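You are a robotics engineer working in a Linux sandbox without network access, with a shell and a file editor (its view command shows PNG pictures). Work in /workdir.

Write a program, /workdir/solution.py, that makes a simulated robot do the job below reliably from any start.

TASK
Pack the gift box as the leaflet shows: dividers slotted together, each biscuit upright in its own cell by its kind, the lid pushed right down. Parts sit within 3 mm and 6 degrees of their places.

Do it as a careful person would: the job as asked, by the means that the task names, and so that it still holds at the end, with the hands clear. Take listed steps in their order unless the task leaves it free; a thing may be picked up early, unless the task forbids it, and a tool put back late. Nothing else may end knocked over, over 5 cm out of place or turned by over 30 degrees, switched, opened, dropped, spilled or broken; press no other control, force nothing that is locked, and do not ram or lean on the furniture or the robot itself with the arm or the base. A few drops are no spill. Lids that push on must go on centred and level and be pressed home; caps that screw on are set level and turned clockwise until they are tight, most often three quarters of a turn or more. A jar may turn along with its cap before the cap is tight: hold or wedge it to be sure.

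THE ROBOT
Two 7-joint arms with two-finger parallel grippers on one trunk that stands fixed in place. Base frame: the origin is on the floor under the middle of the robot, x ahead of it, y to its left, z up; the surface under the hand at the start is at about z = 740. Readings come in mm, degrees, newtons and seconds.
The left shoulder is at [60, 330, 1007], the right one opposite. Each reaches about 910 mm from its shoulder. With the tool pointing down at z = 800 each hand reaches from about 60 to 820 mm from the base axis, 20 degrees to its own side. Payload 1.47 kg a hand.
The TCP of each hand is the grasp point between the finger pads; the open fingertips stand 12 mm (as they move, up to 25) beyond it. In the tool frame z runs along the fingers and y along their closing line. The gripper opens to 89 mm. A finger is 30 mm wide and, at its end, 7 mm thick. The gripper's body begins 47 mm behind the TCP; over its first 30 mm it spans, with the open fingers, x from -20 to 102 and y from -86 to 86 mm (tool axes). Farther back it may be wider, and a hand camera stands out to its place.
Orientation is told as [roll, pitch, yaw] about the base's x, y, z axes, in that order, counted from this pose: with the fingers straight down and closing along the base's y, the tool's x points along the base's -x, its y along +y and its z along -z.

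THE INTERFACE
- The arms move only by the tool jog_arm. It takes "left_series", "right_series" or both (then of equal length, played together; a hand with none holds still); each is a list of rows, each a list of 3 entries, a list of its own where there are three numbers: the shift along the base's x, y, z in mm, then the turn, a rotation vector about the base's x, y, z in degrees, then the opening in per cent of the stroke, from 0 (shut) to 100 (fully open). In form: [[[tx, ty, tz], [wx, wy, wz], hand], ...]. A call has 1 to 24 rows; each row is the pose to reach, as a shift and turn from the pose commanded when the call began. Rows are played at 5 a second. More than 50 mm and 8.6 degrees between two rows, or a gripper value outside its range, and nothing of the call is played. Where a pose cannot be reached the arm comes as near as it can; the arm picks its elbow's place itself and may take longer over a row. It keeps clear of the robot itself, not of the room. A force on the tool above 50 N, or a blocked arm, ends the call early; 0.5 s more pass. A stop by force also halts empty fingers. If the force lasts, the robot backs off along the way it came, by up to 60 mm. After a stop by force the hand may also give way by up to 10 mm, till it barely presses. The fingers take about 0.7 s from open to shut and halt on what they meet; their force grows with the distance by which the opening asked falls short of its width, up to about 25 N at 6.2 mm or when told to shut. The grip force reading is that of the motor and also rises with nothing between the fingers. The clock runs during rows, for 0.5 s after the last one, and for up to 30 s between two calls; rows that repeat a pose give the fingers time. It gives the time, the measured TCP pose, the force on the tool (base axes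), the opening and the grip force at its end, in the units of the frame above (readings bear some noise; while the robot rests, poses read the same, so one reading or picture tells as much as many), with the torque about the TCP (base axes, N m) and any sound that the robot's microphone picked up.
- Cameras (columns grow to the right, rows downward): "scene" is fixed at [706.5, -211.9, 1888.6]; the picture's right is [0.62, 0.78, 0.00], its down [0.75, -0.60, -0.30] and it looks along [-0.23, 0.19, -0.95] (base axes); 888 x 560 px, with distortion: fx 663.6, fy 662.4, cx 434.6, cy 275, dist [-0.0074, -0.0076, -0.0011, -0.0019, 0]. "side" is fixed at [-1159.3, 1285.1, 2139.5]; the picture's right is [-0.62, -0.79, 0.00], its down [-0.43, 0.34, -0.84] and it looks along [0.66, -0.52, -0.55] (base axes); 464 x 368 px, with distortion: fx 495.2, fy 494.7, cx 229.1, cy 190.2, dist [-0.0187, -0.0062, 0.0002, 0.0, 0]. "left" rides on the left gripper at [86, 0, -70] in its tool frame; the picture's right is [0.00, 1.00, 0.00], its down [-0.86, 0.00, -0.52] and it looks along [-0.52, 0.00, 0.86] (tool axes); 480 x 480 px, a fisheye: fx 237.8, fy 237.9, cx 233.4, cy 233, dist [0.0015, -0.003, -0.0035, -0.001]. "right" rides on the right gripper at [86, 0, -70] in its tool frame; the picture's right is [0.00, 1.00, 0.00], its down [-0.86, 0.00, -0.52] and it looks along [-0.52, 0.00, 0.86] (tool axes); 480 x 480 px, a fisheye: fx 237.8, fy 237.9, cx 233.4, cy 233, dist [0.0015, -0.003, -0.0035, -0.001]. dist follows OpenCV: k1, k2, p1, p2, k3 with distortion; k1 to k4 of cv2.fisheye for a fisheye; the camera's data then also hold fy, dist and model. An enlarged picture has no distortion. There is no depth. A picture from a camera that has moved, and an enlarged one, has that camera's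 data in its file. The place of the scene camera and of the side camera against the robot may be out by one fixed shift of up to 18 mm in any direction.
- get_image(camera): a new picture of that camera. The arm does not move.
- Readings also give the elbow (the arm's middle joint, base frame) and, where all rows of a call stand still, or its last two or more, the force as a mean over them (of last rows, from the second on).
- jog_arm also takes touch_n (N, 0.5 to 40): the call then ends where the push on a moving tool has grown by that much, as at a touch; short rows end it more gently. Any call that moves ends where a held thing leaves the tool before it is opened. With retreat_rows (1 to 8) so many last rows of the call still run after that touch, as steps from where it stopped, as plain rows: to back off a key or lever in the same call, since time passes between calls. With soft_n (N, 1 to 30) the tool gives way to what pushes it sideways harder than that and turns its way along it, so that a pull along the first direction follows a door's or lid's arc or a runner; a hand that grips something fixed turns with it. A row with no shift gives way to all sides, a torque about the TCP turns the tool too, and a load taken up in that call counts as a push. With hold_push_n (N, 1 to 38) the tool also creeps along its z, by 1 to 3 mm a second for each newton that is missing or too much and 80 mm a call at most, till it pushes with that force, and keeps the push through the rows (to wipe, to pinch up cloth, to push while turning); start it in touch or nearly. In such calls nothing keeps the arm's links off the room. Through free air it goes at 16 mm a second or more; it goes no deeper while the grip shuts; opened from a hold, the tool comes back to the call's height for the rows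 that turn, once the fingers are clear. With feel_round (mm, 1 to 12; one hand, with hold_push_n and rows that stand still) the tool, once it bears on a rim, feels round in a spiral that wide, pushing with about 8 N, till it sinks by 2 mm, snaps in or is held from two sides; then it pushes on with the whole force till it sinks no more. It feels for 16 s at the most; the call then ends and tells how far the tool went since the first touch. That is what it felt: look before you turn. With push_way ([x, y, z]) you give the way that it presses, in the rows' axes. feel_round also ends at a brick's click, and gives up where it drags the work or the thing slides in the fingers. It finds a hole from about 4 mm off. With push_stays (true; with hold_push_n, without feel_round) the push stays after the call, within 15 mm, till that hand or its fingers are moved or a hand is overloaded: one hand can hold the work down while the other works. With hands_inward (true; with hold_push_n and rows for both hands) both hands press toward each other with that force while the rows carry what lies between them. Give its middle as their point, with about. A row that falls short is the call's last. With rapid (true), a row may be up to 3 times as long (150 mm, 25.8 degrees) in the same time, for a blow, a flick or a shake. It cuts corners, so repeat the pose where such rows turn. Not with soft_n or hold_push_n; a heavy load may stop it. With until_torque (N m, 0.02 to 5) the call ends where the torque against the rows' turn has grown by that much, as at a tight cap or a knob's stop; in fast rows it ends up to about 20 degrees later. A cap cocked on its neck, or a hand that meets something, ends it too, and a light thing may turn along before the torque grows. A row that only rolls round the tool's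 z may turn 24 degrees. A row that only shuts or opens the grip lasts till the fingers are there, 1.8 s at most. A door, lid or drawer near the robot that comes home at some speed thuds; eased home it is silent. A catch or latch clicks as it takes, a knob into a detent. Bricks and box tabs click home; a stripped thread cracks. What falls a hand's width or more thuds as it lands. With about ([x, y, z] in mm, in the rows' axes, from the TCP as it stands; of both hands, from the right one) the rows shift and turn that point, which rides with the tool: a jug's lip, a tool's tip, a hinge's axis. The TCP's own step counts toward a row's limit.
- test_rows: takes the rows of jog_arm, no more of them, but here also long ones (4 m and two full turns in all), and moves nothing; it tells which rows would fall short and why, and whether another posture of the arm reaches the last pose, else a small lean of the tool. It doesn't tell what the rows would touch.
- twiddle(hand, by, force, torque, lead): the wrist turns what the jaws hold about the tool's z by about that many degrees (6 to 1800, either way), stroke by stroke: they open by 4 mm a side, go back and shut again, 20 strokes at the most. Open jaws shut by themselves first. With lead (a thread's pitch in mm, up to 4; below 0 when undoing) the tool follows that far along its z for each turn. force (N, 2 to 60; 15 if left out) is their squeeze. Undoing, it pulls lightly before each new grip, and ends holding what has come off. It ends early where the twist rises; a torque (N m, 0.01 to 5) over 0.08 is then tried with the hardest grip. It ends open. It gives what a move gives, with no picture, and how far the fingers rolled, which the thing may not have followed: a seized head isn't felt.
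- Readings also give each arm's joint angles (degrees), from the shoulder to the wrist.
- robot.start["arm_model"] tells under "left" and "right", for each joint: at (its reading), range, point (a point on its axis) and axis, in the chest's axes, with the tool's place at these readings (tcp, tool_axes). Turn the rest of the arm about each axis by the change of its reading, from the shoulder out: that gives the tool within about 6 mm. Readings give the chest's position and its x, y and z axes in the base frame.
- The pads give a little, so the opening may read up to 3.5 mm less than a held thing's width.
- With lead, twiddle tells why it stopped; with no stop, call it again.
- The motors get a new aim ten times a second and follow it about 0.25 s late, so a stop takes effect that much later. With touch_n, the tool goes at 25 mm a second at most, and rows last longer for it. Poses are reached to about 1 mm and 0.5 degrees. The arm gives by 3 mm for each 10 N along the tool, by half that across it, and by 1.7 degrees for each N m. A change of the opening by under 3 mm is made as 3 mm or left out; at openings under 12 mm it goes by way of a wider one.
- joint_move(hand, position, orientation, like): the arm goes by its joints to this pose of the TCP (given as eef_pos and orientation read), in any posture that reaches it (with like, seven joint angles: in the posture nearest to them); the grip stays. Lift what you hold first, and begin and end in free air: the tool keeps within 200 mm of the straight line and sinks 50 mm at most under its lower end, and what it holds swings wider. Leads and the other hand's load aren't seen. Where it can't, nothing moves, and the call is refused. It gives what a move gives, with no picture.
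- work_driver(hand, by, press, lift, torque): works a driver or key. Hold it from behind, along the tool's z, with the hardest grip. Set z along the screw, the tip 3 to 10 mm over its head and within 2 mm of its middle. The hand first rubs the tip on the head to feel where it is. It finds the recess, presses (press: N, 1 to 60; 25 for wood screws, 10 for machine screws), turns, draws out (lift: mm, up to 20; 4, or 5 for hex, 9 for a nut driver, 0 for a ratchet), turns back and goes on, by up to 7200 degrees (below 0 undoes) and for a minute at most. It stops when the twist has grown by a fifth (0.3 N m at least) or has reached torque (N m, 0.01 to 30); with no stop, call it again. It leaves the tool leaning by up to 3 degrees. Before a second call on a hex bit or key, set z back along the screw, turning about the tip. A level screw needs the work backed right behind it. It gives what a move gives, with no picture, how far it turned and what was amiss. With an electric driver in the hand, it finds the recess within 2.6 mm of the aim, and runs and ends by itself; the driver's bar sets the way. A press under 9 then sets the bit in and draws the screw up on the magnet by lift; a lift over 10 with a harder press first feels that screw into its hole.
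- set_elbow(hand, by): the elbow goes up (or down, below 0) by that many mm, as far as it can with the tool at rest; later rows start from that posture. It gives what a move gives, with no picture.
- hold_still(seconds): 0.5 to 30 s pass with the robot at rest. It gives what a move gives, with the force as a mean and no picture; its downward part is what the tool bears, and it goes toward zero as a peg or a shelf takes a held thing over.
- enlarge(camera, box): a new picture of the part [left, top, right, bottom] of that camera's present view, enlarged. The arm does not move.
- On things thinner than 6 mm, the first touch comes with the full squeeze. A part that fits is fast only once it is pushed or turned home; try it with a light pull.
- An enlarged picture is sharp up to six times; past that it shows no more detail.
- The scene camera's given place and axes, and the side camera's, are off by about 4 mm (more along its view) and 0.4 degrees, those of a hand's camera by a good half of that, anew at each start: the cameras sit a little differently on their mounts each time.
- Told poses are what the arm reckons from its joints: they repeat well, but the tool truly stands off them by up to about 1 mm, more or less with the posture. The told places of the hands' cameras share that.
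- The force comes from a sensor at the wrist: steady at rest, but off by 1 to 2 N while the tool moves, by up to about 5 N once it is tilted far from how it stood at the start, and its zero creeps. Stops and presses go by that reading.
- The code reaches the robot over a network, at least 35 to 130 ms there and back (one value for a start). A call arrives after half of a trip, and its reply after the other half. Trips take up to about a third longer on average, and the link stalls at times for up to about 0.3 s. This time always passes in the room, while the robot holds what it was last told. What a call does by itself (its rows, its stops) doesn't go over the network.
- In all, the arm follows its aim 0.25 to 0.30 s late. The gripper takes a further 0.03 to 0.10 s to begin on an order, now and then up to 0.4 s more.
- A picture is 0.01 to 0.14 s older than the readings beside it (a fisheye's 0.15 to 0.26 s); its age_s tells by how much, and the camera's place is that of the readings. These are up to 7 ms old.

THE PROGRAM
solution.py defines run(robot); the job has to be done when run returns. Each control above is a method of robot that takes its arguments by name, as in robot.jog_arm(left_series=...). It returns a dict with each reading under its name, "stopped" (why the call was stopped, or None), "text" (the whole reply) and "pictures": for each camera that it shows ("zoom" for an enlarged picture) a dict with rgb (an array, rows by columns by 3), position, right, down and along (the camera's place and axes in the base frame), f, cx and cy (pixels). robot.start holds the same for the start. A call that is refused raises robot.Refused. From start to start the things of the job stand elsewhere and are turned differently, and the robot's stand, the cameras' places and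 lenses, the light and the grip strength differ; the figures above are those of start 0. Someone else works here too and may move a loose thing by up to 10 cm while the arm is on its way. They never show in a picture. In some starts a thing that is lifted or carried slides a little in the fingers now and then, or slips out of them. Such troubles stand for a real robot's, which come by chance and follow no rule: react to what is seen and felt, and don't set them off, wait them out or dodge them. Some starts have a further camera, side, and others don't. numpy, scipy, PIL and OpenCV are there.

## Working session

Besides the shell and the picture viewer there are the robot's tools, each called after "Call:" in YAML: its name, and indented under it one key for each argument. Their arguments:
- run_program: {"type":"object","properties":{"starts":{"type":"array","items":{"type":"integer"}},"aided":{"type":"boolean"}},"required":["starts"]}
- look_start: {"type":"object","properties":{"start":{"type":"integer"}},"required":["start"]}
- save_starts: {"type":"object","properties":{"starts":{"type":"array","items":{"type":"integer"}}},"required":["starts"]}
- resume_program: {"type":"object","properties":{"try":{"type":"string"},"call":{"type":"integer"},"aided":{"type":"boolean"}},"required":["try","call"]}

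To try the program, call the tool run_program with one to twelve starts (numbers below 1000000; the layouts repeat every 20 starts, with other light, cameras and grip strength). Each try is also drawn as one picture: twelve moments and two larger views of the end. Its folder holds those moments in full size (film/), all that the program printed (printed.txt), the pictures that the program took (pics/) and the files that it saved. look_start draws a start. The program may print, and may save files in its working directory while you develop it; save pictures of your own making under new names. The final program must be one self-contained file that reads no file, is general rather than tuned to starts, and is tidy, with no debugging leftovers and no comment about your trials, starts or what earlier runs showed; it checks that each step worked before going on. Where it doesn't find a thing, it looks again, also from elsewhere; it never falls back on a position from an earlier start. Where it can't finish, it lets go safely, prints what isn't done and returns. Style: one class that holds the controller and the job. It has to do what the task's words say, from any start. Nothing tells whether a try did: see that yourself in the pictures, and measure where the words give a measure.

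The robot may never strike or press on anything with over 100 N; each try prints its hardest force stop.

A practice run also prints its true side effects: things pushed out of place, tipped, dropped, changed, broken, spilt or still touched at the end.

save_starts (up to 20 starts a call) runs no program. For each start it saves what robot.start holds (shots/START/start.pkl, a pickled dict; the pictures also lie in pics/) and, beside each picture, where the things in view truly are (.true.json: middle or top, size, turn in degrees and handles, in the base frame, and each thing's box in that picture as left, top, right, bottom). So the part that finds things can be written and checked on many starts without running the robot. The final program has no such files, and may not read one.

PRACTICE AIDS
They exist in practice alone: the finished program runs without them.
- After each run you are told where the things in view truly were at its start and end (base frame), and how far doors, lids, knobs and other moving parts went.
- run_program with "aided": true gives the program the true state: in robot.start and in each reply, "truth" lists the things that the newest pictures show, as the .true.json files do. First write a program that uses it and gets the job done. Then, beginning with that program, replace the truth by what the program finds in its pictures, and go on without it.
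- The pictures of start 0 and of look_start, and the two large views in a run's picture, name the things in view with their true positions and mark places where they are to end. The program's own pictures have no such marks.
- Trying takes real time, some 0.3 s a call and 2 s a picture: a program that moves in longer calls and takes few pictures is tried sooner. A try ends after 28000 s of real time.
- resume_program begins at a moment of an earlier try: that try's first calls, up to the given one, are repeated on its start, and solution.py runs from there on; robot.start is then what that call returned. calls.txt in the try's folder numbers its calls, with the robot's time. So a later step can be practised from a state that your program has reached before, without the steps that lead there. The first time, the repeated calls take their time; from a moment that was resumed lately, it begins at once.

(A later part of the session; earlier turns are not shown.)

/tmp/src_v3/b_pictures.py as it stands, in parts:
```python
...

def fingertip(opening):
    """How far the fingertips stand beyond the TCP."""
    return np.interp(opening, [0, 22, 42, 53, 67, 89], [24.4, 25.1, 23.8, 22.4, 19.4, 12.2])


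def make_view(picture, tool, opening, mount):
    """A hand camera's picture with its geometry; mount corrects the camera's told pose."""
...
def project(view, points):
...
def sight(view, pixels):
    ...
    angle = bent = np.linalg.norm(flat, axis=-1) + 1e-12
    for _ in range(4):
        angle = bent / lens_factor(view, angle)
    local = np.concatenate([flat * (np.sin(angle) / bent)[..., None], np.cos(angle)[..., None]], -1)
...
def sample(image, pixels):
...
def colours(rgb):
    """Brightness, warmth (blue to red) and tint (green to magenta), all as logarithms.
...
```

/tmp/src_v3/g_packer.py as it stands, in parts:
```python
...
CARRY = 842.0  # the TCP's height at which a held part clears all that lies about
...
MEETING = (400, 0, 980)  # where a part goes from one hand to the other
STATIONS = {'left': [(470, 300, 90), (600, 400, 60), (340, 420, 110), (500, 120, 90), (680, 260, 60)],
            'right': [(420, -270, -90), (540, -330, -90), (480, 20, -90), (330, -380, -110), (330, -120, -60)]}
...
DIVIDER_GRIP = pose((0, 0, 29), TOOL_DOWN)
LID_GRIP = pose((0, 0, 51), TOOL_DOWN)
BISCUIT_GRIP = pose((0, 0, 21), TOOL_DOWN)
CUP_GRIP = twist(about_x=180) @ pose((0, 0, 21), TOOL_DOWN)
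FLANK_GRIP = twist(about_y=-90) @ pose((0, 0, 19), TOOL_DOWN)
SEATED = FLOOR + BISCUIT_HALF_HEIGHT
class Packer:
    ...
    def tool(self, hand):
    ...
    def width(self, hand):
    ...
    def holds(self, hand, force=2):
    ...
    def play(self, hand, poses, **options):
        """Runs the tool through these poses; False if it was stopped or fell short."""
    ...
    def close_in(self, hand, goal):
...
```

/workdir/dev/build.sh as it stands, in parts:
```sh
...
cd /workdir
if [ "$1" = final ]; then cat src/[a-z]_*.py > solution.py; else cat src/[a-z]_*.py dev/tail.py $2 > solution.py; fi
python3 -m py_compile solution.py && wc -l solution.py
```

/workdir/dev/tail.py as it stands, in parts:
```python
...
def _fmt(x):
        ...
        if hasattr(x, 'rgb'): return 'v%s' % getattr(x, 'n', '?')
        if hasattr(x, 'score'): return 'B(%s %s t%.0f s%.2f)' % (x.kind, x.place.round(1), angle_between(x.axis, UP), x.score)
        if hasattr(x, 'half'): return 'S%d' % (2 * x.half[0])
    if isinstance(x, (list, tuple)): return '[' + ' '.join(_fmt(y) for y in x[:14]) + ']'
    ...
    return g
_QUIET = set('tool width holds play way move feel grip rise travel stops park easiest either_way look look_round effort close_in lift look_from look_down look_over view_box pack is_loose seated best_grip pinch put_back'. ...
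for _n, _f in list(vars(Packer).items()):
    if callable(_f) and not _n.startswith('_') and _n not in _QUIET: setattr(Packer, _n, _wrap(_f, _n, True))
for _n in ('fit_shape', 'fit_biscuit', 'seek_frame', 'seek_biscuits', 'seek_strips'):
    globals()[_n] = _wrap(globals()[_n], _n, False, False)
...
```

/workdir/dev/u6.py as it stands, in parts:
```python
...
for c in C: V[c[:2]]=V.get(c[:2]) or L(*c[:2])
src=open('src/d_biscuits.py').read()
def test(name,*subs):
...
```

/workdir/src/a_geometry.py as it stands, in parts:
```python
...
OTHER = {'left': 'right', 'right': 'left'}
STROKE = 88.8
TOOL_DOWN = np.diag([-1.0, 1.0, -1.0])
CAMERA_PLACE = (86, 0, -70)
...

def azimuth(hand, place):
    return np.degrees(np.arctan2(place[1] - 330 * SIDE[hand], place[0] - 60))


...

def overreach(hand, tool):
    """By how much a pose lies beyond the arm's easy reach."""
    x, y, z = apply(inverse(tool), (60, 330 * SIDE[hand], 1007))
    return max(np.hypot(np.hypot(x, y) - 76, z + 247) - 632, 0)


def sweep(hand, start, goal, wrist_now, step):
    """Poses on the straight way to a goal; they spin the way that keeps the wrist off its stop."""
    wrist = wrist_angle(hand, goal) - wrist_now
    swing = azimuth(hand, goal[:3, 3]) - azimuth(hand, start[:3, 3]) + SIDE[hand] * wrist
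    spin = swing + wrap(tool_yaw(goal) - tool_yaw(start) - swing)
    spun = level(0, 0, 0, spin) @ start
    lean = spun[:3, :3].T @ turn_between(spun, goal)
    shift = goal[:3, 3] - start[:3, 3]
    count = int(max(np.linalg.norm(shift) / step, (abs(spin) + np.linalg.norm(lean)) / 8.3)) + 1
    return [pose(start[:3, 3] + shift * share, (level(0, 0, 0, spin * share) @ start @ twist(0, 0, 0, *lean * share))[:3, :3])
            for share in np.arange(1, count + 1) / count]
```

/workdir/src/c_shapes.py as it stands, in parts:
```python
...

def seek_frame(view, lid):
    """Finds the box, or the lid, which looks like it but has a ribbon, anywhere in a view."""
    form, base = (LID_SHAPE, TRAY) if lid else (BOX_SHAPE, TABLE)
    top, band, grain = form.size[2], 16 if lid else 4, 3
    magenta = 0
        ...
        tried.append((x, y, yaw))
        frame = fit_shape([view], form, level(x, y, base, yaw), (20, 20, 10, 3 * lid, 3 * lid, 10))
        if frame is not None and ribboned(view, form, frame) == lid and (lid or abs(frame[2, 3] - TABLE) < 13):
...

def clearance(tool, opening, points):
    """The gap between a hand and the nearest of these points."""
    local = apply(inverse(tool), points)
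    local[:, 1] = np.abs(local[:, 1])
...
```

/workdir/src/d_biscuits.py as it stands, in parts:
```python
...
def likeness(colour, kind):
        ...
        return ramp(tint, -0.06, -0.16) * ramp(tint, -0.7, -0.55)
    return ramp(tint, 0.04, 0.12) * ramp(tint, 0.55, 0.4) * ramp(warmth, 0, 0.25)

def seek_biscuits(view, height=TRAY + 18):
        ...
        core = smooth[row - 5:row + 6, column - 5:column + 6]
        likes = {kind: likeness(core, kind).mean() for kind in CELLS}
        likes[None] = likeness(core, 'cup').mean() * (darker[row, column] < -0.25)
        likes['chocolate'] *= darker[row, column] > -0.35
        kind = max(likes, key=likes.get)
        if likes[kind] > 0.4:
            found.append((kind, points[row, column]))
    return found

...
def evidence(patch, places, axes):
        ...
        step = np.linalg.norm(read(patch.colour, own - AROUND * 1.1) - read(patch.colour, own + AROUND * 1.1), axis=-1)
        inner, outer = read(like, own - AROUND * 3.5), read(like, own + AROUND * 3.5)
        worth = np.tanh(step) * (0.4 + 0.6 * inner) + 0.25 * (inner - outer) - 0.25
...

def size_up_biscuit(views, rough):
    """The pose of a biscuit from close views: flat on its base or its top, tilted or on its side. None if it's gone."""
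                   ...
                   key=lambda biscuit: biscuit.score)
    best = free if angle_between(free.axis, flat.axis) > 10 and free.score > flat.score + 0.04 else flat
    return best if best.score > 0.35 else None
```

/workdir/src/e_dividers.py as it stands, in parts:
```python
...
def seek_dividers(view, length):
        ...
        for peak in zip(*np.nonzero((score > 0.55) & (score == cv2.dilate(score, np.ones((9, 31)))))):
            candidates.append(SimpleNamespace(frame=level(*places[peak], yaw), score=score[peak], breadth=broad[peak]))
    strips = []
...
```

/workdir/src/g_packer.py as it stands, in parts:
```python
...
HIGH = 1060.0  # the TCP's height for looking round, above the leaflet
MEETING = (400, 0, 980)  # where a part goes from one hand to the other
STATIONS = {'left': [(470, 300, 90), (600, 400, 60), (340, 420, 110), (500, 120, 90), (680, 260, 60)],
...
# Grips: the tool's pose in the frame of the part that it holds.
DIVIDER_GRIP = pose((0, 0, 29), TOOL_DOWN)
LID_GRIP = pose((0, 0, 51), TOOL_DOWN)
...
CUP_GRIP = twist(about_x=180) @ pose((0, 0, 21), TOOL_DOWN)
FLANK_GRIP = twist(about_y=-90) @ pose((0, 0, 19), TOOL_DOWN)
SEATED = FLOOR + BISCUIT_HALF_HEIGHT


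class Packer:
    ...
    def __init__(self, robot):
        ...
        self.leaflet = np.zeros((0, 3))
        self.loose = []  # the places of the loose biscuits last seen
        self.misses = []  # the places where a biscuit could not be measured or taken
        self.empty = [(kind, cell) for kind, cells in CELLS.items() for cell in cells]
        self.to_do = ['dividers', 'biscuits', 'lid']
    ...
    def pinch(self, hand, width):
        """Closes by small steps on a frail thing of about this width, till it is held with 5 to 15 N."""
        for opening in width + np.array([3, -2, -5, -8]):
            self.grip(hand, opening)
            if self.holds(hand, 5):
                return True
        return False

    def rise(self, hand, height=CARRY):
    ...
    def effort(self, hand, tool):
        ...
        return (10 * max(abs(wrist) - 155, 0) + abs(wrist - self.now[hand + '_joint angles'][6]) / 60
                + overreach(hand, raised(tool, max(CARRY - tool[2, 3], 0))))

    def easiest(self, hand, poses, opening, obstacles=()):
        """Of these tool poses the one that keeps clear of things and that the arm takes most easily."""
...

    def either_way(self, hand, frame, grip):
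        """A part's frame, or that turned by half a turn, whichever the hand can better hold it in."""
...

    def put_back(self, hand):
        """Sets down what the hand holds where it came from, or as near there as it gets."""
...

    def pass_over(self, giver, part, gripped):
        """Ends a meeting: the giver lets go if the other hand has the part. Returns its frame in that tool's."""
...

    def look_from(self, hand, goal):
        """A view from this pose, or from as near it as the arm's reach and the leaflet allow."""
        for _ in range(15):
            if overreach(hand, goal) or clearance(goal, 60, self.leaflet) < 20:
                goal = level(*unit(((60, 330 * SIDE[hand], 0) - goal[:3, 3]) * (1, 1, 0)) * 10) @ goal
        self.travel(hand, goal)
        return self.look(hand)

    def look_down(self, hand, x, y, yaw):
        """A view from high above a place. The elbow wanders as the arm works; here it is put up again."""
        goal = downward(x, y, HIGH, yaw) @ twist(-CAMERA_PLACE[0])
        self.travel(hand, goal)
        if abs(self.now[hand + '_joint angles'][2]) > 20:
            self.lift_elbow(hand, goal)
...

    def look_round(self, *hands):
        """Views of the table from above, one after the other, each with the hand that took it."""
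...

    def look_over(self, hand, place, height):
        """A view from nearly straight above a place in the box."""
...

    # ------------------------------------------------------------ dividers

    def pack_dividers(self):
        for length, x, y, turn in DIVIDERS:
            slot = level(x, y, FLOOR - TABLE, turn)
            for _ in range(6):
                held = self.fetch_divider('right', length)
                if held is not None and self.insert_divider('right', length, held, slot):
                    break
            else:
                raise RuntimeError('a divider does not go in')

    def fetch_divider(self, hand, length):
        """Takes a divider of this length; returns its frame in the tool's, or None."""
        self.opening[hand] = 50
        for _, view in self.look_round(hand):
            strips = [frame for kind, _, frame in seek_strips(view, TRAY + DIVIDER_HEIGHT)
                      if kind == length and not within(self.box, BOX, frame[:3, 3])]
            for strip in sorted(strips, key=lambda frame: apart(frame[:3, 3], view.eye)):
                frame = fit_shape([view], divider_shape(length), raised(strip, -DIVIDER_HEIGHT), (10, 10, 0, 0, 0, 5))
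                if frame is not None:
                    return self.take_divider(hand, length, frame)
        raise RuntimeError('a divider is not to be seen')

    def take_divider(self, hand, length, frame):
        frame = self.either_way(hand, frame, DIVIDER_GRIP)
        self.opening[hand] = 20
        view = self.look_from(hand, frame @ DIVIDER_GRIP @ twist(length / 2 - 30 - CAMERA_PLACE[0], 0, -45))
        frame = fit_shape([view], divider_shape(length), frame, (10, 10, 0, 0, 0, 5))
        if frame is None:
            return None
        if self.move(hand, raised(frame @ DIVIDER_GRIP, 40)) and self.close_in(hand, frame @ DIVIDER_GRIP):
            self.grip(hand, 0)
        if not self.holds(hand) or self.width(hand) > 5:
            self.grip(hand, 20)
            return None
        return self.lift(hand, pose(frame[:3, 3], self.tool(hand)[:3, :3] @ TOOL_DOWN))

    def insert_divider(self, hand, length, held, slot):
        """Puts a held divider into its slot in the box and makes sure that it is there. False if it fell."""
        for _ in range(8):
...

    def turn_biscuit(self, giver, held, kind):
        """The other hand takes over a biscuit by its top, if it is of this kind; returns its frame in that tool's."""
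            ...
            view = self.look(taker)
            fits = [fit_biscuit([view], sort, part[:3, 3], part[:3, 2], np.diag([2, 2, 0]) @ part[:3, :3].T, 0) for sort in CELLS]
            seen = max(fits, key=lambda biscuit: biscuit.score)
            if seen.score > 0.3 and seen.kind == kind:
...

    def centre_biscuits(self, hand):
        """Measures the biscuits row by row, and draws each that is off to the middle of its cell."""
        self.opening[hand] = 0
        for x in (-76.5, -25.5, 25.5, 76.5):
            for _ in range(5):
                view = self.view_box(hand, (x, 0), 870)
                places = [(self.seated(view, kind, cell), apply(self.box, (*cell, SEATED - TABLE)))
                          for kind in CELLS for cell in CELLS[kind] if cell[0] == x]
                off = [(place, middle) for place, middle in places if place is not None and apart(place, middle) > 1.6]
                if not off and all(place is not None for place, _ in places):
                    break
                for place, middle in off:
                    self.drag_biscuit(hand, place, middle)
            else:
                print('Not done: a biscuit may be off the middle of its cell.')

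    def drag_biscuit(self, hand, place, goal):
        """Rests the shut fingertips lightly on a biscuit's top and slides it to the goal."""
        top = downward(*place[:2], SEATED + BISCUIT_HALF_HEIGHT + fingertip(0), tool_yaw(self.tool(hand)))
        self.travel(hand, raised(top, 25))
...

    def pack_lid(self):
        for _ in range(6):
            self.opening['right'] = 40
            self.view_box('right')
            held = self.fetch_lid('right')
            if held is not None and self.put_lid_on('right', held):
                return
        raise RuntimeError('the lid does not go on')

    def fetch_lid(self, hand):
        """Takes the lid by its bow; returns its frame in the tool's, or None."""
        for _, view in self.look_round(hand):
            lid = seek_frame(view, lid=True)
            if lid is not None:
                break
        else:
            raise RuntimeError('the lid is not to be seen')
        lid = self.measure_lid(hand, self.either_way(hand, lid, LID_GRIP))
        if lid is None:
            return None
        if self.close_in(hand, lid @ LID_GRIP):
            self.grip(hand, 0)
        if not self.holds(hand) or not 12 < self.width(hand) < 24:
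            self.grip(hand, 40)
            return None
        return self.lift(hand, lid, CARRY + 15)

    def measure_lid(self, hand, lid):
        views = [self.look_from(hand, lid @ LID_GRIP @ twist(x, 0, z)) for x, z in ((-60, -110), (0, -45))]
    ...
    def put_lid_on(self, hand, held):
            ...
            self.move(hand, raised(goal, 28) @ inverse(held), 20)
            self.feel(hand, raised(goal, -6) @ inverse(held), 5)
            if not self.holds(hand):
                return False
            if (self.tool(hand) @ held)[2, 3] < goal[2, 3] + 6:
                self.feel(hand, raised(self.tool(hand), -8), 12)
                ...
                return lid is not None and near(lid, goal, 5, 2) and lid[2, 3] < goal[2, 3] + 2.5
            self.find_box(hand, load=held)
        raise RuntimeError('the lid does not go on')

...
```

```bash
cd /workdir; python3 - <<'E'
def sub(s,a,b):
    assert s.count(a)==1,(s.count(a),a); return s.replace(a,b)
def between(s,a,b,new):
    i=s.index(a); j=s.index(b,i); return s[:i]+new+s[j:]

# ---- geometry
p='src/a_geometry.py'; s=open(p).read()
s=sub(s,'''def azimuth(hand, place):
    return np.degrees(np.arctan2(place[1] - 330 * SIDE[hand], place[0] - 60))
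''','''def azimuth(hand, place):
    return np.degrees(np.arctan2(place[1] - SHOULDER[hand][1], place[0] - SHOULDER[hand][0]))
''')
s=between(s,'def overreach','def sweep','''def overreach(hand, tool):
    """By how much a pose lies beyond the arm's easy reach."""
    x, y, z = apply(inverse(tool), SHOULDER[hand])
    return max(np.hypot(np.hypot(x, y) - 76, z + 247) - 632, 0)


def cramp(hand, tool):
    """By how much a pose lies too near the shoulder."""
    return max(185 - apart(tool[:3, 3], SHOULDER[hand]), 0)


def hand_blocks(opening):
    """One half of a hand as blocks in the tool's frame, each given by two corners: from the fingertip to the wrist."""
    tip, half = fingertip(opening), opening / 2
    return np.array([[(-15, 0, tip - 16), (15, half + 8.5, tip)], [(-15, 0, tip - 40), (15, half + 13, tip - 16)],
                     [(-20, 0, -47), (20, half + 28, tip - 38)], [(-40, 0, -130), (108, 62, -47)],
                     [(-55, 0, -330), (55, 55, -130)]])


def hand_points(tool, opening):
    """Points all over a hand."""
    shares = np.array(list(product(np.linspace(0, 1, 4), np.linspace(-1, 1, 5), np.linspace(0, 1, 5))))
    return apply(tool, np.vstack([low + (high - low) * shares for low, high in hand_blocks(opening)]))


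def clearance(tool, opening, points):
    """The gap between a hand and the nearest of these points; below 0 where one is inside it."""
    local, blocks = apply(inverse(tool), points)[:, None], hand_blocks(opening)
    gaps = np.maximum(blocks[:, 0] - local, local - blocks[:, 1])
    gaps[..., 1] = np.abs(local[..., 1]) - blocks[:, 1, 1]
    return (np.linalg.norm(np.maximum(gaps, 0), axis=-1) + np.minimum(gaps.max(-1), 0)).min(initial=1000)


''')
s=sub(s,"STROKE = 88.8\n","SHOULDER = {hand: np.array([60, 330 * side, 1007]) for hand, side in SIDE.items()}\nSTROKE = 88.8\n")
s=sub(s,'''def hand_blocks''','''def fingertip(opening):
    """How far the fingertips stand beyond the TCP."""
    return np.interp(opening, [0, 22, 42, 53, 67, 89], [24.4, 25.1, 23.8, 22.4, 19.4, 12.2])


def hand_blocks''')
open(p,'w').write(s)
p='src/b_pictures.py'; s=open(p).read()
s=between(s,'def fingertip','def make_view','')
open(p,'w').write(s)

# ---- shapes
p='src/c_shapes.py'; s=open(p).read()
s=s[:s.index('\n\ndef clearance')]
s=sub(s,'''def seek_frame(view, lid):
    """Finds the box, or the lid, which looks like it but has a ribbon, anywhere in a view."""
    form, base = (LID_SHAPE, TRAY) if lid else (BOX_SHAPE, TABLE)
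''','''def seek_frame(view, lid, base=TABLE):
    """Finds the box, or the lid, which looks like it but has a ribbon, anywhere in a view and at about this height."""
    form = LID_SHAPE if lid else BOX_SHAPE
''')
s=sub(s,"(20, 20, 10, 3 * lid, 3 * lid, 10))","(20, 20, 15, 8 * lid, 8 * lid, 10), (12, 8, 4, 2))")
open(p,'w').write(s)

# ---- biscuits
p='src/d_biscuits.py'; s=open(p).read()
s=sub(s,'ramp(warmth, 0, 0.25)','ramp(warmth, -0.2, 0.1)')
s=sub(s,'AROUND * 3.5), read(like, own + AROUND * 3.5','AROUND * 2.5), read(like, own + AROUND * 2.5')
s=between(s,"        likes = {kind: likeness(core, kind).mean()","    return found","""        likes = {kind: likeness(core, kind).mean() for kind in CELLS}
        likes['chocolate'] *= darker[row, column] > -0.35
        kind = max(likes, key=likes.get)
        if likes[kind] + likeness(core, 'cup').mean() * (darker[row, column] < -0.25) > 0.4:
            found.append((kind if likes[kind] > 0.2 else None, points[row, column]))
""")
s=between(s,'def size_up_biscuit','    best = free if','''def size_up_biscuit(views, kind, place):
    """The pose of a biscuit near a place: flat on its base or its top, tilted or on its side. None if there's none."""
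    flat = fit_biscuit(views, kind, place, UP if kind else -UP, np.diag([4, 4, 7]), 0)
    free = fit_biscuit(views, kind, flat.place, flat.axis, np.eye(3) * 2, 15, 14)
    if free.score < 0.6 or kind is None:
        starts = [-flat.axis] + [np.append(way, 0) for way in AROUND[::4]]
        free = max([free] + [fit_biscuit(views, kind, place, axis, np.diag([5, 5, 7]), 18, 14) for axis in starts],
                   key=lambda biscuit: biscuit.score)
''')
s+='''

def seated_biscuit(views, kind, middle):
    """Where a biscuit of this kind stands upright in the cell with this middle, or None if none does."""
    biscuit = fit_biscuit(views, kind, middle, UP, np.diag([2.5, 2.5, 0]), 0, 6)
    top = biscuit.place + [(*way * radius, 14) for way in AROUND for radius in (5, 10, 14)]
    iced = np.mean([likeness(colours(sample(view.rgb, project(view, top))), kind) for view in views])
    return biscuit.place if biscuit.score > 0.38 and iced > 0.7 and apart(biscuit.place, middle) < 7.5 else None


def seek_change(before, after):
    """The place in the box where two views of it, each with the box's frame, differ by a biscuit. None if nowhere."""
    x, y = np.meshgrid(*[np.arange(-half, half, 2.0) for half in BOX[:2]])
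    points = np.dstack([x, y, np.full_like(x, 30)])
    old, new = (cv2.GaussianBlur(colours(sample(view.rgb, project(view, apply(box, points)))), (0, 0), 1)
                for view, box in (before, after))
    change = np.linalg.norm((new - old - np.median(new - old, (0, 1))) * CONTRAST, axis=-1)
    change = cv2.GaussianBlur(ramp(change, 0.3, 0.8), (0, 0), 6)
    return apply(after[1], points.reshape(-1, 3)[change.argmax()]) if change.max() > 0.3 else None
'''
open(p,'w').write(s)

p='src/e_dividers.py'; s=open(p).read()
s=sub(s,"SimpleNamespace(frame=level(*places[peak], yaw), score=score[peak], breadth=broad[peak]))","SimpleNamespace(place=places[peak], frame=level(*places[peak], yaw),\n                                              score=score[peak], breadth=broad[peak]))")
open(p,'w').write(s)

# ---- packer
p='src/g_packer.py'; s=open(p).read()
s=sub(s,"DIVIDER_GRIP = pose((0, 0, 29), TOOL_DOWN)","DIVIDER_GRIP = pose((0, 0, 17), TOOL_DOWN)")
s=sub(s,"pose((0, 0, 19), TOOL_DOWN)\nSEATED = FLOOR + BISCUIT_HALF_HEIGHT\n","pose((0, 0, 17), TOOL_DOWN)\n")
s=sub(s,"MEETING = (400","SEATED = FLOOR + BISCUIT_HALF_HEIGHT  # the height of a packed biscuit's middle\nMEETING = (400")
s=sub(s,'''        self.loose = []  # the places of the loose biscuits last seen
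        self.misses = []  # the places where a biscuit could not be measured or taken
''','''        self.slots = []  # the dividers that are in, in the box's frame
        self.vacated = []  # the places from which biscuits were taken
        self.misses = []  # the places where a part could not be measured or taken
''')
s=sub(s,'''        for opening in width + np.array([3, -2, -5, -8]):
            self.grip(hand, opening)
            if self.holds(hand, 5):
                return True
        return False
''','''        for opening in width + np.array([3, -2, -5, -8, -11, -14]):
            self.grip(hand, opening)
            if self.holds(hand, 5):
                return True
        return False

    def clamp(self, hand, least, most):
        """Shuts the fingers on a firm thing; if its width isn't between these, they open again."""
        opening = self.opening[hand]
        self.grip(hand, 0)
        if self.holds(hand) and least < self.width(hand) < most:
            return True
        self.grip(hand, opening)
        return False
''')
s=sub(s,'''                + overreach(hand, raised(tool, max(CARRY - tool[2, 3], 0))))''','''                + overreach(hand, raised(tool, max(CARRY - tool[2, 3], 0))) + cramp(hand, tool) / 3)''')
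s=between(s,'    def easiest(','    def either_way','''    def awkwardness(self, hand, tool, opening, obstacles=()):
        """What speaks against a pose: the arm's effort, and how near the hand comes to things."""
        return (self.effort(hand, tool) - min(clearance(tool, opening, np.vstack([self.leaflet, *obstacles])), 14)
                - min(clearance(tool, opening, self.leaflet), 40) / 5)

    def easiest(self, hand, poses, opening, obstacles=()):
        return min(poses, key=lambda tool: self.awkwardness(hand, tool, opening, obstacles))

''')
s=between(s,'    def put_back(','    def pass_over','''    def put_back(self, hand, place=None):
        """Sets down what the hand holds at this place or else where it came from, or as near there as it gets."""
        if self.holds(hand):
            goal = self.source if place is None else pose(place + 25 * UP, self.source[:3, :3])
            with suppress(RuntimeError):
                self.travel(hand, raised(goal, 50))
        if self.holds(hand):
            self.feel(hand, raised(self.tool(hand), TABLE - self.tool(hand)[2, 3]))
            self.grip(hand, self.width(hand) + 12)
            self.rise(hand)

    def meet(self, giver, held, grips, opening):
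        """Holds a part out, and brings the other hand before it for one of these grips; returns that grip."""
        taker, side = OTHER[giver], SIDE[giver]
        lean = angle_between(UP, (held @ grips[0])[:3, 2]) / 2
        wanted = twist(about_x=side * lean)[:3, :3] @ -UP
        offers = [level(*MEETING) @ twist(about_x=-side * lean) @ downward(0, 0, 0, yaw) @ level(*-held[:3, 3])
                  for yaw in (0, 90, 180, 270)]

        def cost(choice):
            offer, grip = choice
            take = offer @ held @ grip
            return (10 * angle_between(take[:3, 2], wanted) + abs(wrist_angle(giver, offer)) + abs(wrist_angle(taker, take))
                    + 3 * abs(grip[0, 3]) - 40 * min(clearance(take, opening, hand_points(offer, self.width(giver))), 15))

        offer, grip = min(product(offers, grips), key=cost)
        self.opening[taker] = opening
        stops = [downward(*offer[:3, 3], tool_yaw(tool)) for tool in (self.tool(giver), offer)]
        if not (all(self.travel(giver, stop) for stop in stops) and self.move(giver, offer)):
            return None
        before = offer @ held @ grip @ twist(z=-45)
        ready = self.move(taker, before @ twist(z=-90)) and self.move(taker, before)
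        return grip if ready and self.holds(giver) else None

''')
s=between(s,'    def look_from(','    def look_down','''    def look_from(self, hand, goal):
        """A view from this pose, or from as near it as the arm's reach and the leaflet allow."""
        for _ in range(15):
            outward = unit((goal[:3, 3] - SHOULDER[hand]) * (1, 1, 0)) * 10
            if cramp(hand, goal):
                goal = level(*outward) @ goal
            elif overreach(hand, goal) or clearance(goal, 60, self.leaflet) < 20:
                goal = level(*-outward) @ goal
        with suppress(RuntimeError):
            self.travel(hand, goal)
        return self.look(hand)

''')
s=sub(s,'''        self.travel(hand, goal)
        if abs(self.now[hand + '_joint angles'][2]) > 20:
            self.lift_elbow(hand, goal)
        return self.look(hand)
''','''        view = self.look_from(hand, goal)
        if abs(self.now[hand + '_joint angles'][2]) > 20:
            self.lift_elbow(hand, view.tool)
        return view
''')
s=between(s,'    def look_round(','    def look_over','''    def find(self, name, first, seek):
        """Looks over the table till seek gives a part; the longer it takes, the more doubtful a one will do.

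        Returns the hand to take it with, and the part."""
        found = []
        stations = [(hand, station) for hand in (first, OTHER[first]) for station in STATIONS[hand]]
        for count, (hand, station) in enumerate(stations):
            for part in seek(self.look_down(hand, *station)):
                part.doubt += self.missed(part.place)
                found.append(part)
            best = min(found, key=lambda part: part.doubt, default=None)
            if best is not None and best.doubt < 0.4 + 0.4 * count:
                return first if best.place[1] * SIDE[first] > -120 else OTHER[first], best
        raise RuntimeError(f'{name} is not to be seen')

    def missed(self, place):
        return sum(apart(place, miss) < 18 for miss in self.misses)

    def lies_free(self, view, place):
        """Whether a place is on the table, and neither in the box nor on the leaflet."""
        return place[0] > 170 and not within(self.box, BOX, place) and not covers(self.leaflet, view.eye, place)

''')
i=s.index('    # ------------------------------------------------------------ dividers')
s=s[:i]+'''    # ------------------------------------------------------------ dividers

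    def pack_dividers(self):
        for length, x, y, turn in DIVIDERS:
            slot = level(x, y, FLOOR - TABLE + DIVIDER_HEIGHT / 2, turn)
            for attempt in range(10):
                stray = self.stray_divider('right', length) if attempt else None
                hand, strip = ('right', stray) if stray else self.find_divider(length)
                hand, held = self.fetch_divider(hand, length, strip)
                if held is not None and self.insert_divider(hand, length, held, slot):
                    break
                self.misses.append(strip.place)
                for arm in SIDE:
                    self.put_back(arm)
            else:
                raise RuntimeError('a divider does not go in')
            self.slots.append(slot)
            self.misses.clear()

    def find_divider(self, length):
        """A loose divider of this length; standing ones come first, which leaves room round a fallen one."""
        def seek(view):
            lid = seek_frame(view, True, TRAY)
            for strip in seek_dividers(view, length):
                ribbon = lid is not None and lies_along(strip.frame, lid @ level(0, 0, 0, 90), 14)
                strip.doubt = ramp(strip.score, 0.9, 0.55) + 0.5 * strip.breadth ** 2 + 2 * ribbon
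                if self.lies_free(view, strip.place):
                    yield strip

        return self.find('a divider', 'right', seek)

    def stray_divider(self, hand, length):
        """A divider that has fallen into the box or onto it, or None."""
        self.opening[hand] = 20
        for strip in seek_dividers(self.view_box(hand), length):
            over = within(self.box, BOX, apply(strip.frame, np.outer((-0.5, 0, 0.5), X * length))).any()
            packed = strip.breadth < 0.7 and any(lies_along(strip.frame, self.box @ slot, 14) for slot in self.slots)
            if over and not packed and strip.score > 0.7 and self.missed(strip.place) < 4:
                return strip
        return None

    def fetch_divider(self, hand, length, strip):
        """Takes a divider by its top edge. Returns the hand that has it, and its frame in that tool's or None."""
        self.opening[hand] = 20
        rough = self.either_way(hand, strip.frame, DIVIDER_GRIP)
        views = [self.look_from(hand, rough @ DIVIDER_GRIP @ twist(-60, aside, -85)) for aside in (75, -75, 0)]
        frame = size_up_divider(views, length, rough)
        if frame is None:
            return hand, None
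        if angle_between(frame[:3, 2], UP) < 25:
            return hand, self.take_divider(hand, frame)
        held = self.scoop_divider(hand, length, frame, self.missed(strip.place))
        return (hand, None) if held is None else (OTHER[hand], self.turn_divider(hand, length, held))

    def take_divider(self, hand, frame):
        """Takes a standing divider by its faces, as low down as the fingers get."""
        grip = frame @ DIVIDER_GRIP
        self.travel(hand, grip @ twist(z=-40))
        if not self.close_in(hand, grip):
            self.move(hand, self.tool(hand) @ twist(z=-1.5))
        if not (near(self.tool(hand), grip, 12, 3) and self.clamp(hand, 1, 4.5)):
            return None
        return self.lift(hand, pose(frame[:3, 3], self.tool(hand)[:3, :3] @ TOOL_DOWN))

    def scoop_divider(self, hand, length, frame, skip):
        """Takes a fallen divider by its edges, near an end; skip passes over so many of the best grips."""
        across = unit(np.cross(UP, frame[:3, 0]))
        bed = pose(frame[:3, 3], np.column_stack([frame[:3, 0], across, np.cross(frame[:3, 0], across)]))
        _, wide, low = np.abs(bed[:3, :3].T @ frame[:3, :3]) @ (0, DIVIDER_THICKNESS, DIVIDER_HEIGHT)
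        opening = self.opening[hand] = wide + 8
        walls = [rim_points(self.box, BOX, (10, 25, BOX[2]))]
        grips = [self.easiest(hand, [bed @ downward(side * x, 0, fingertip(opening) - low / 2 - 3, yaw) for yaw in (0, 180)], opening)
                 for x in (length / 2 - 22, 32, length / 2 - 6) for side in (1, -1)]
        grips.sort(key=lambda tool: self.awkwardness(hand, tool, opening, walls) // 8)
        for grip in np.roll(grips, -skip, 0):
            self.travel(hand, grip @ twist(z=-45))
            if not self.close_in(hand, grip):
                self.move(hand, self.tool(hand) @ twist(z=-0.5))
            if near(self.tool(hand), grip, 7, 3):
                break
        else:
            return None
        if not self.clamp(hand, 1, 27):
            return None
        if self.width(hand) < 8:
            if frame[2, 2] > 0:
                self.grip(hand, 10)
                return None
            frame = raised(bed, (DIVIDER_HEIGHT - low) / 2) @ twist(about_x=180)
        return self.lift(hand, frame)

    def turn_divider(self, giver, length, held):
        """The other hand takes over a divider by its top edge; returns its frame in that tool's, or None."""
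        taker = OTHER[giver]
        grip = self.meet(giver, held, [level(x, 0, 0, yaw) @ DIVIDER_GRIP for x in (0, 51, -51) for yaw in (0, 180)], 20)
        part, gripped = self.tool(giver) @ held, False
        if grip is not None:
            views = []
            for aside in (55, -55, 0):
                self.move(taker, part @ grip @ twist(-40, aside, -85))
                views.append(self.look(taker))
            seen = size_up_divider(views, length, part)
            if seen is not None and near(seen, part, 20, 40):
                part = seen
                gripped = (self.move(taker, part @ grip @ twist(z=-45)) and self.close_in(taker, part @ grip)
                           and self.clamp(taker, 1, 4.5))
        return self.pass_over(giver, part, gripped)

    def insert_divider(self, hand, length, held, slot):
        """Puts a held divider into its slot in the box and makes sure that it is there. False if it isn't."""
        for _ in range(4):
            goal = self.either_way(hand, self.box @ slot, inverse(held))
            turned = inverse(self.box) @ goal
            if not self.travel(hand, raised(goal, BOX[2] + 16) @ inverse(held)):
                break
            view = self.look(hand)
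            if not self.see_box(hand, view):
                continue
            frame = fit_shape([view], plate(length), view.tool @ held, (3, 0.5, 0, 0, 0, 0.3))
            if frame is not None:
                held = inverse(view.tool) @ frame
            if self.holds(hand) and self.lower_divider(hand, length, held, self.box @ turned):
                self.grip(hand, 16)
                return self.check_divider(hand, length, turned)
            if not self.holds(hand):
                break
        return False

    def lower_divider(self, hand, length, held, goal):
        """Dips one end under the rim first, sets it near the wall and then brings the rest down level."""
        rim, dip, foot = RIM - FLOOR, np.degrees(12 / length), level(0, 0, -DIVIDER_HEIGHT / 2)
        stages = [(-2, rim + 14, dip), (-2, rim + 10, dip), (-2, rim + 6, dip), (-2, rim + 2.5, dip), (0.5, rim + 2, dip),
                  (0.5, rim - 1, dip * 2 / 3), (0.5, rim - 4, dip / 3), (0.5, rim - 7, 0)]
        stages += [(0, height, 0) for height in np.arange(rim - 11, -7, -3.5)]
        self.play(hand, [goal @ foot @ twist(x, 0, z, 0, pitch) @ inverse(held @ foot) for x, z, pitch in stages], touch_n=5)
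        if not self.holds(hand) or (self.tool(hand) @ held @ foot)[2, 3] > FLOOR + 9:
            return False
        self.feel(hand, raised(self.tool(hand), -3), 5)
        return True

    def check_divider(self, hand, length, slot):
        """Makes sure by oblique views that a divider is down in its slot, and presses it down if it isn't."""
        over = raised(self.box @ slot @ DIVIDER_GRIP, 65)
        for aside in (80, -80, 60, -60):
            view = self.look_from(hand, over @ twist(-30, aside))
            self.see_box(hand, view)
            goal = self.box @ slot
            frame = fit_shape([view], plate(length), goal, (0, 2, 0, 0, 0, 1), (5, 3))
            ends = np.outer((-0.5, 0.5), X * length)
            if frame is not None and np.abs(apply(inverse(goal) @ frame, ends)[:, 1]).max() < 2.5:
                return True
            if aside == -80:
                self.grip(hand, 0)
                for x in (0, length / 2 - 25, 25 - length / 2):
                    top = goal @ downward(x, 0, DIVIDER_HEIGHT / 2 + fingertip(0), 0)
                    self.travel(hand, raised(top, 45))
                    self.feel(hand, raised(top, -4), 8)
        return False

    # ------------------------------------------------------------ biscuits

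    def pack_biscuits(self):
        before = self.view_box('left'), self.box
        for _ in range(26):
            kind, cell = self.empty[0]
            hand, rough = self.find_biscuit(kind)
            hand, held = self.fetch_biscuit(hand, kind, rough)
            if held is None:
                self.misses.append(rough.place)
            else:
                self.place_biscuit(hand, cell, held)
            for arm in SIDE:
                self.put_back(arm)
            view = self.view_box('left')
            filled = [(kind, cell) for sort, cell in self.empty
                      if sort == kind and seated_biscuit([view], kind, self.middle(cell)) is not None]
            if filled:
                self.empty.remove(filled[0])
                self.misses.clear()
                before = view, self.box
            else:
                self.clear_box('left', before, view)
            if not self.empty:
                return self.centre_biscuits('left')
        raise RuntimeError(f'{len(self.empty)} cells are still empty')

    def middle(self, cell):
        return apply(self.box, (*cell, SEATED - TABLE))

    def find_biscuit(self, kind):
        """A loose biscuit of this kind or else one that hides its kind."""
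        def seek(view):
            patches = [(sort, place) for sort, place in seek_biscuits(view) if self.lies_free(view, place)]
            for sort, place in sorted(patches, key=lambda patch: (patch[0] is None, apart(patch[1], view.eye))):
                biscuit = size_up_biscuit([view], sort, place) if sort in (kind, None) else None
                if biscuit is not None:
                    ray = biscuit.place - view.eye
                    biscuit.place = view.eye + ray * (TRAY + 14 - view.eye[2]) / ray[2]
                    biscuit.doubt = 0.6 * (sort is None) + ramp(biscuit.score, 0.55, 0.25)
                    biscuit.others = [other for _, other in patches if apart(other, place) > 30]
                    yield biscuit
                    if biscuit.doubt < 0.3:
                        return

        return self.find(f'a {kind} biscuit', 'left', seek)

    def fetch_biscuit(self, hand, kind, rough):
        """Takes a biscuit by its top. Returns the hand that has it, and its frame in that tool's or None."""
        biscuit = self.measure_biscuit(hand, rough)
        if biscuit is None:
            return hand, None
        grip = self.best_grip(hand, biscuit)
        if clearance(grip, 50, self.obstacles(biscuit)) < 0 and self.vacated:
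            self.shift_biscuit(hand, biscuit)
            return hand, None
        held = self.take_biscuit(hand, biscuit, grip, 58 if clearance(grip, 58, self.obstacles(biscuit)) > 1 else 50)
        if held is None or biscuit.axis[2] > 0.7:
            return hand, held
        return OTHER[hand], self.turn_biscuit(hand, held, kind)

    def obstacles(self, biscuit):
        """Points on what stands round a biscuit: the box's walls, the table and other biscuits."""
        table = [(*biscuit.place[:2] + way * radius, TABLE - 2) for way in AROUND[::2] for radius in (25, 50, 75)]
        return np.vstack([rim_points(self.box, BOX - wall, (15, 30, BOX[2])) for wall in (0, WALL)] + [table]
                         + [other + np.pad(AROUND[::2] * 20, ((0, 0), (0, 1))) for other in biscuit.others])

    def best_grip(self, hand, biscuit):
        """The tool's pose for taking a biscuit; for one far away the tool leans."""
        frame = standing_on(biscuit.place, biscuit.axis)
        if abs(biscuit.axis[2]) <= 0.7:
            flank = min((frame @ level(0, 0, 0, yaw) for yaw in range(0, 360, 2)), key=lambda frame: frame[2, 0])
            back = np.clip(angle_between(biscuit.axis, UP) - 90, -15, 35)
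            return flank @ twist(about_y=back) @ FLANK_GRIP
        grip, obstacles = BISCUIT_GRIP if biscuit.axis[2] > 0 else CUP_GRIP, [self.obstacles(biscuit)]
        for lean in (0, 15, 30, 45):
            leaned = twist(about_y=lean * np.sign(biscuit.axis[2])) @ grip
            best = self.easiest(hand, [frame @ level(0, 0, 0, yaw) @ leaned for yaw in range(0, 360, 10)], 58, obstacles)
            if not overreach(hand, raised(best, 70)):
                break
        return best

    def measure_biscuit(self, hand, rough):
        """Looks at a biscuit from close by and from three sides; returns its pose, or None."""
        self.opening[hand] = 58
        over = raised(self.best_grip(hand, SimpleNamespace(place=rough.place, axis=UP, others=rough.others)), 50)
        views = [self.look_from(hand, over @ twist(*aside)) for aside in ((0, 90, -10), (0, -90, -10), (0, 0, 0))]
        biscuit = size_up_biscuit(views, rough.kind, rough.place)
        if biscuit is not None:
            biscuit.others = rough.others
        return biscuit

    def take_biscuit(self, hand, biscuit, grip, opening):
        """Takes a biscuit with this grip; returns its frame in the tool's, or None."""
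        self.opening[hand] = opening
        self.travel(hand, grip @ twist(z=-45))
        if not (self.close_in(hand, grip) and self.pinch(hand, 40)):
            self.grip(hand, opening)
            return None
        across = self.tool(hand)[:3, 1]
        axis = unit(biscuit.axis - across * (across @ biscuit.axis))
        held = self.lift(hand, pose(biscuit.place, np.column_stack([np.cross(across, axis), across, axis])))
        if held is not None and biscuit.place[2] > TRAY + 13 and not within(self.box, BOX, biscuit.place, 60):
            self.vacated.append(biscuit.place)
        return held

    def shift_biscuit(self, hand, biscuit):
        """Takes a biscuit out of a tight spot, any way that the fingers fit, and sets it down where there is room."""
        tips = max(biscuit.place[2] - 5, FLOOR + DIVIDER_HEIGHT + 1.5 if within(self.box, BOX, biscuit.place) else 0)
        shifts = [downward(*biscuit.place[:2], tips + fingertip(48), heading(self.box) + yaw) @ twist(x, y)
                  for yaw in range(0, 360, 30) for x in (0, -6, 6) for y in (0, -2, 2, -4, 4, -6, 6)]
        obstacles = self.obstacles(biscuit)
        grip = min(shifts, key=lambda tool: self.effort(hand, tool) / 10 + apart(tool[:3, 3], biscuit.place) / 3
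                   - min(clearance(tool, 48, obstacles), 2.5))
        room = max(self.vacated, key=lambda place: min([apart(place, other) for other in biscuit.others] + [70]))
        if self.take_biscuit(hand, biscuit, grip, 48) is not None:
            self.put_back(hand, room)

    def clear_box(self, hand, before, view):
        """Takes out a biscuit that has fallen into the box since an earlier view of it."""
        for _ in range(5):
            place = seek_change(before, (view, self.box))
            if place is None:
                return
            biscuit = self.measure_biscuit(hand, SimpleNamespace(kind=None, place=place, others=[]))
            if biscuit is not None and biscuit.place[2] > SEATED - 3:
                self.shift_biscuit(hand, biscuit)
            view = self.view_box(hand)
        raise RuntimeError('a biscuit has fallen into the box and does not come out')

'''+s[s.index('    def turn_biscuit('):]
s=sub(s,'''part[:3, 3], part[:3, 2], np.diag([2, 2, 0]) @ part[:3, :3].T, 0) for sort in CELLS]''','''part[:3, 3], part[:3, 2], np.diag([2, 2, 0]) @ part[:3, :3].T, 0)
                    for sort in CELLS]''')
s=between(s,'    def centre_biscuits(','    def drag_biscuit','''    def centre_biscuits(self, hand):
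        """Measures the biscuits row by row, and draws each that is off to the middle of its cell."""
        self.opening[hand] = 0
        for x in (-76.5, -25.5, 25.5, 76.5):
            row = [(kind, cell) for kind in CELLS for cell in CELLS[kind] if cell[0] == x]
            for limit in (1.4, 1.6, 1.8, 2, 2.2):
                views = [self.view_box(hand, (x, y), 870) for y in (35, -35)]
                box = fit_shape(views, BOX_SHAPE, self.box, (10, 10, 0, 0, 0, 5))
                self.box = self.box if box is None else box
                places = [(seated_biscuit(views, kind, self.middle(cell)), self.middle(cell)) for kind, cell in row]
                off = [(place, middle) for place, middle in places if place is None or apart(place, middle) > limit]
                for place, middle in off:
                    self.drag_biscuit(hand, middle if place is None else place, middle)
                if not off:
                    break
            else:
                print('Not done: a biscuit may be off the middle of its cell.')

''')
s=between(s,'    def pack_lid(','    def measure_lid','''    def pack_lid(self):
        self.opening['right'] = 40
        self.view_box('right')
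        for _ in range(7):
            hand, lid = self.find('the lid', 'right', self.seek_lid)
            held = self.take_lid(hand, lid.frame)
            if held is not None and self.put_lid_on(hand, held):
                return
            self.put_back(hand)
        raise RuntimeError('the lid does not go on')

    @staticmethod
    def seek_lid(view):
        for base in (TRAY, RIM - 15, RIM):
            frame = seek_frame(view, True, base)
            if frame is not None:
                return [SimpleNamespace(frame=frame, place=frame[:3, 3], doubt=0)]
        return []

    def take_lid(self, hand, rough):
        """Takes the lid by its bow; returns its frame in the tool's, or None."""
        self.opening[hand] = 40
        lid = self.measure_lid(hand, self.either_way(hand, rough, LID_GRIP))
        if lid is None or not (self.close_in(hand, lid @ LID_GRIP) and self.clamp(hand, 12, 24)):
            return None
        return self.lift(hand, lid, max(CARRY + 15, self.tool(hand)[2, 3] + 35))

''')
s=sub(s,"        for _ in range(6):\n            goal = self.either_way(hand, self.box @ level(0, 0, BOX[2] + 2.5","        for _ in range(4):\n            goal = self.either_way(hand, self.box @ level(0, 0, BOX[2] + 2.5")
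s=sub(s,"            self.feel(hand, raised(goal, -6) @ inverse(held), 5)\n","            touched = not self.feel(hand, raised(goal, -9) @ inverse(held), 5)\n")
s=sub(s,"            if (self.tool(hand) @ held)[2, 3] < goal[2, 3] + 6:","            if touched and (self.tool(hand) @ held)[2, 3] < goal[2, 3] + 6:")
s=sub(s,"            self.find_box(hand, load=held)\n        raise RuntimeError('the lid does not go on')","            self.find_box(hand, load=held)\n        return False")
open(p,'w').write(s)

p='dev/tail.py'; s=open(p).read()
s=sub(s,"look_round effort","effort awkwardness missed lies_free middle obstacles seek_lid find clamp")
s=sub(s,"('fit_shape', 'fit_biscuit', 'seek_frame', 'seek_biscuits', 'seek_strips')","('fit_shape', 'size_up_biscuit', 'seek_frame', 'seek_biscuits', 'seek_dividers', 'size_up_divider', 'seated_biscuit', 'seek_change')")
s=sub(s,"        if hasattr(x, 'score'): return 'B(","        if hasattr(x, 'frame'): return 'D(%s s%.2f b%.2f)' % (_fmt(x.frame), getattr(x, 'score', 0), getattr(x, 'breadth', 0))\n        if hasattr(x, 'score'): return 'B(")
s=sub(s,"        if hasattr(x, 'half'): return 'S%d' % (2 * x.half[0])","        if hasattr(x, 'outline'): return 'S%d' % (2 * x.size[0]) if hasattr(x, 'size') else 'plate'\n        if hasattr(x, 'place'): return 'R(%s)' % x.place.round(1)")
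open(p,'w').write(s)
E
dev/build.sh dev; python3 -m pyflakes solution.py 2>/dev/null | head
```

```text
1508 solution.py
```

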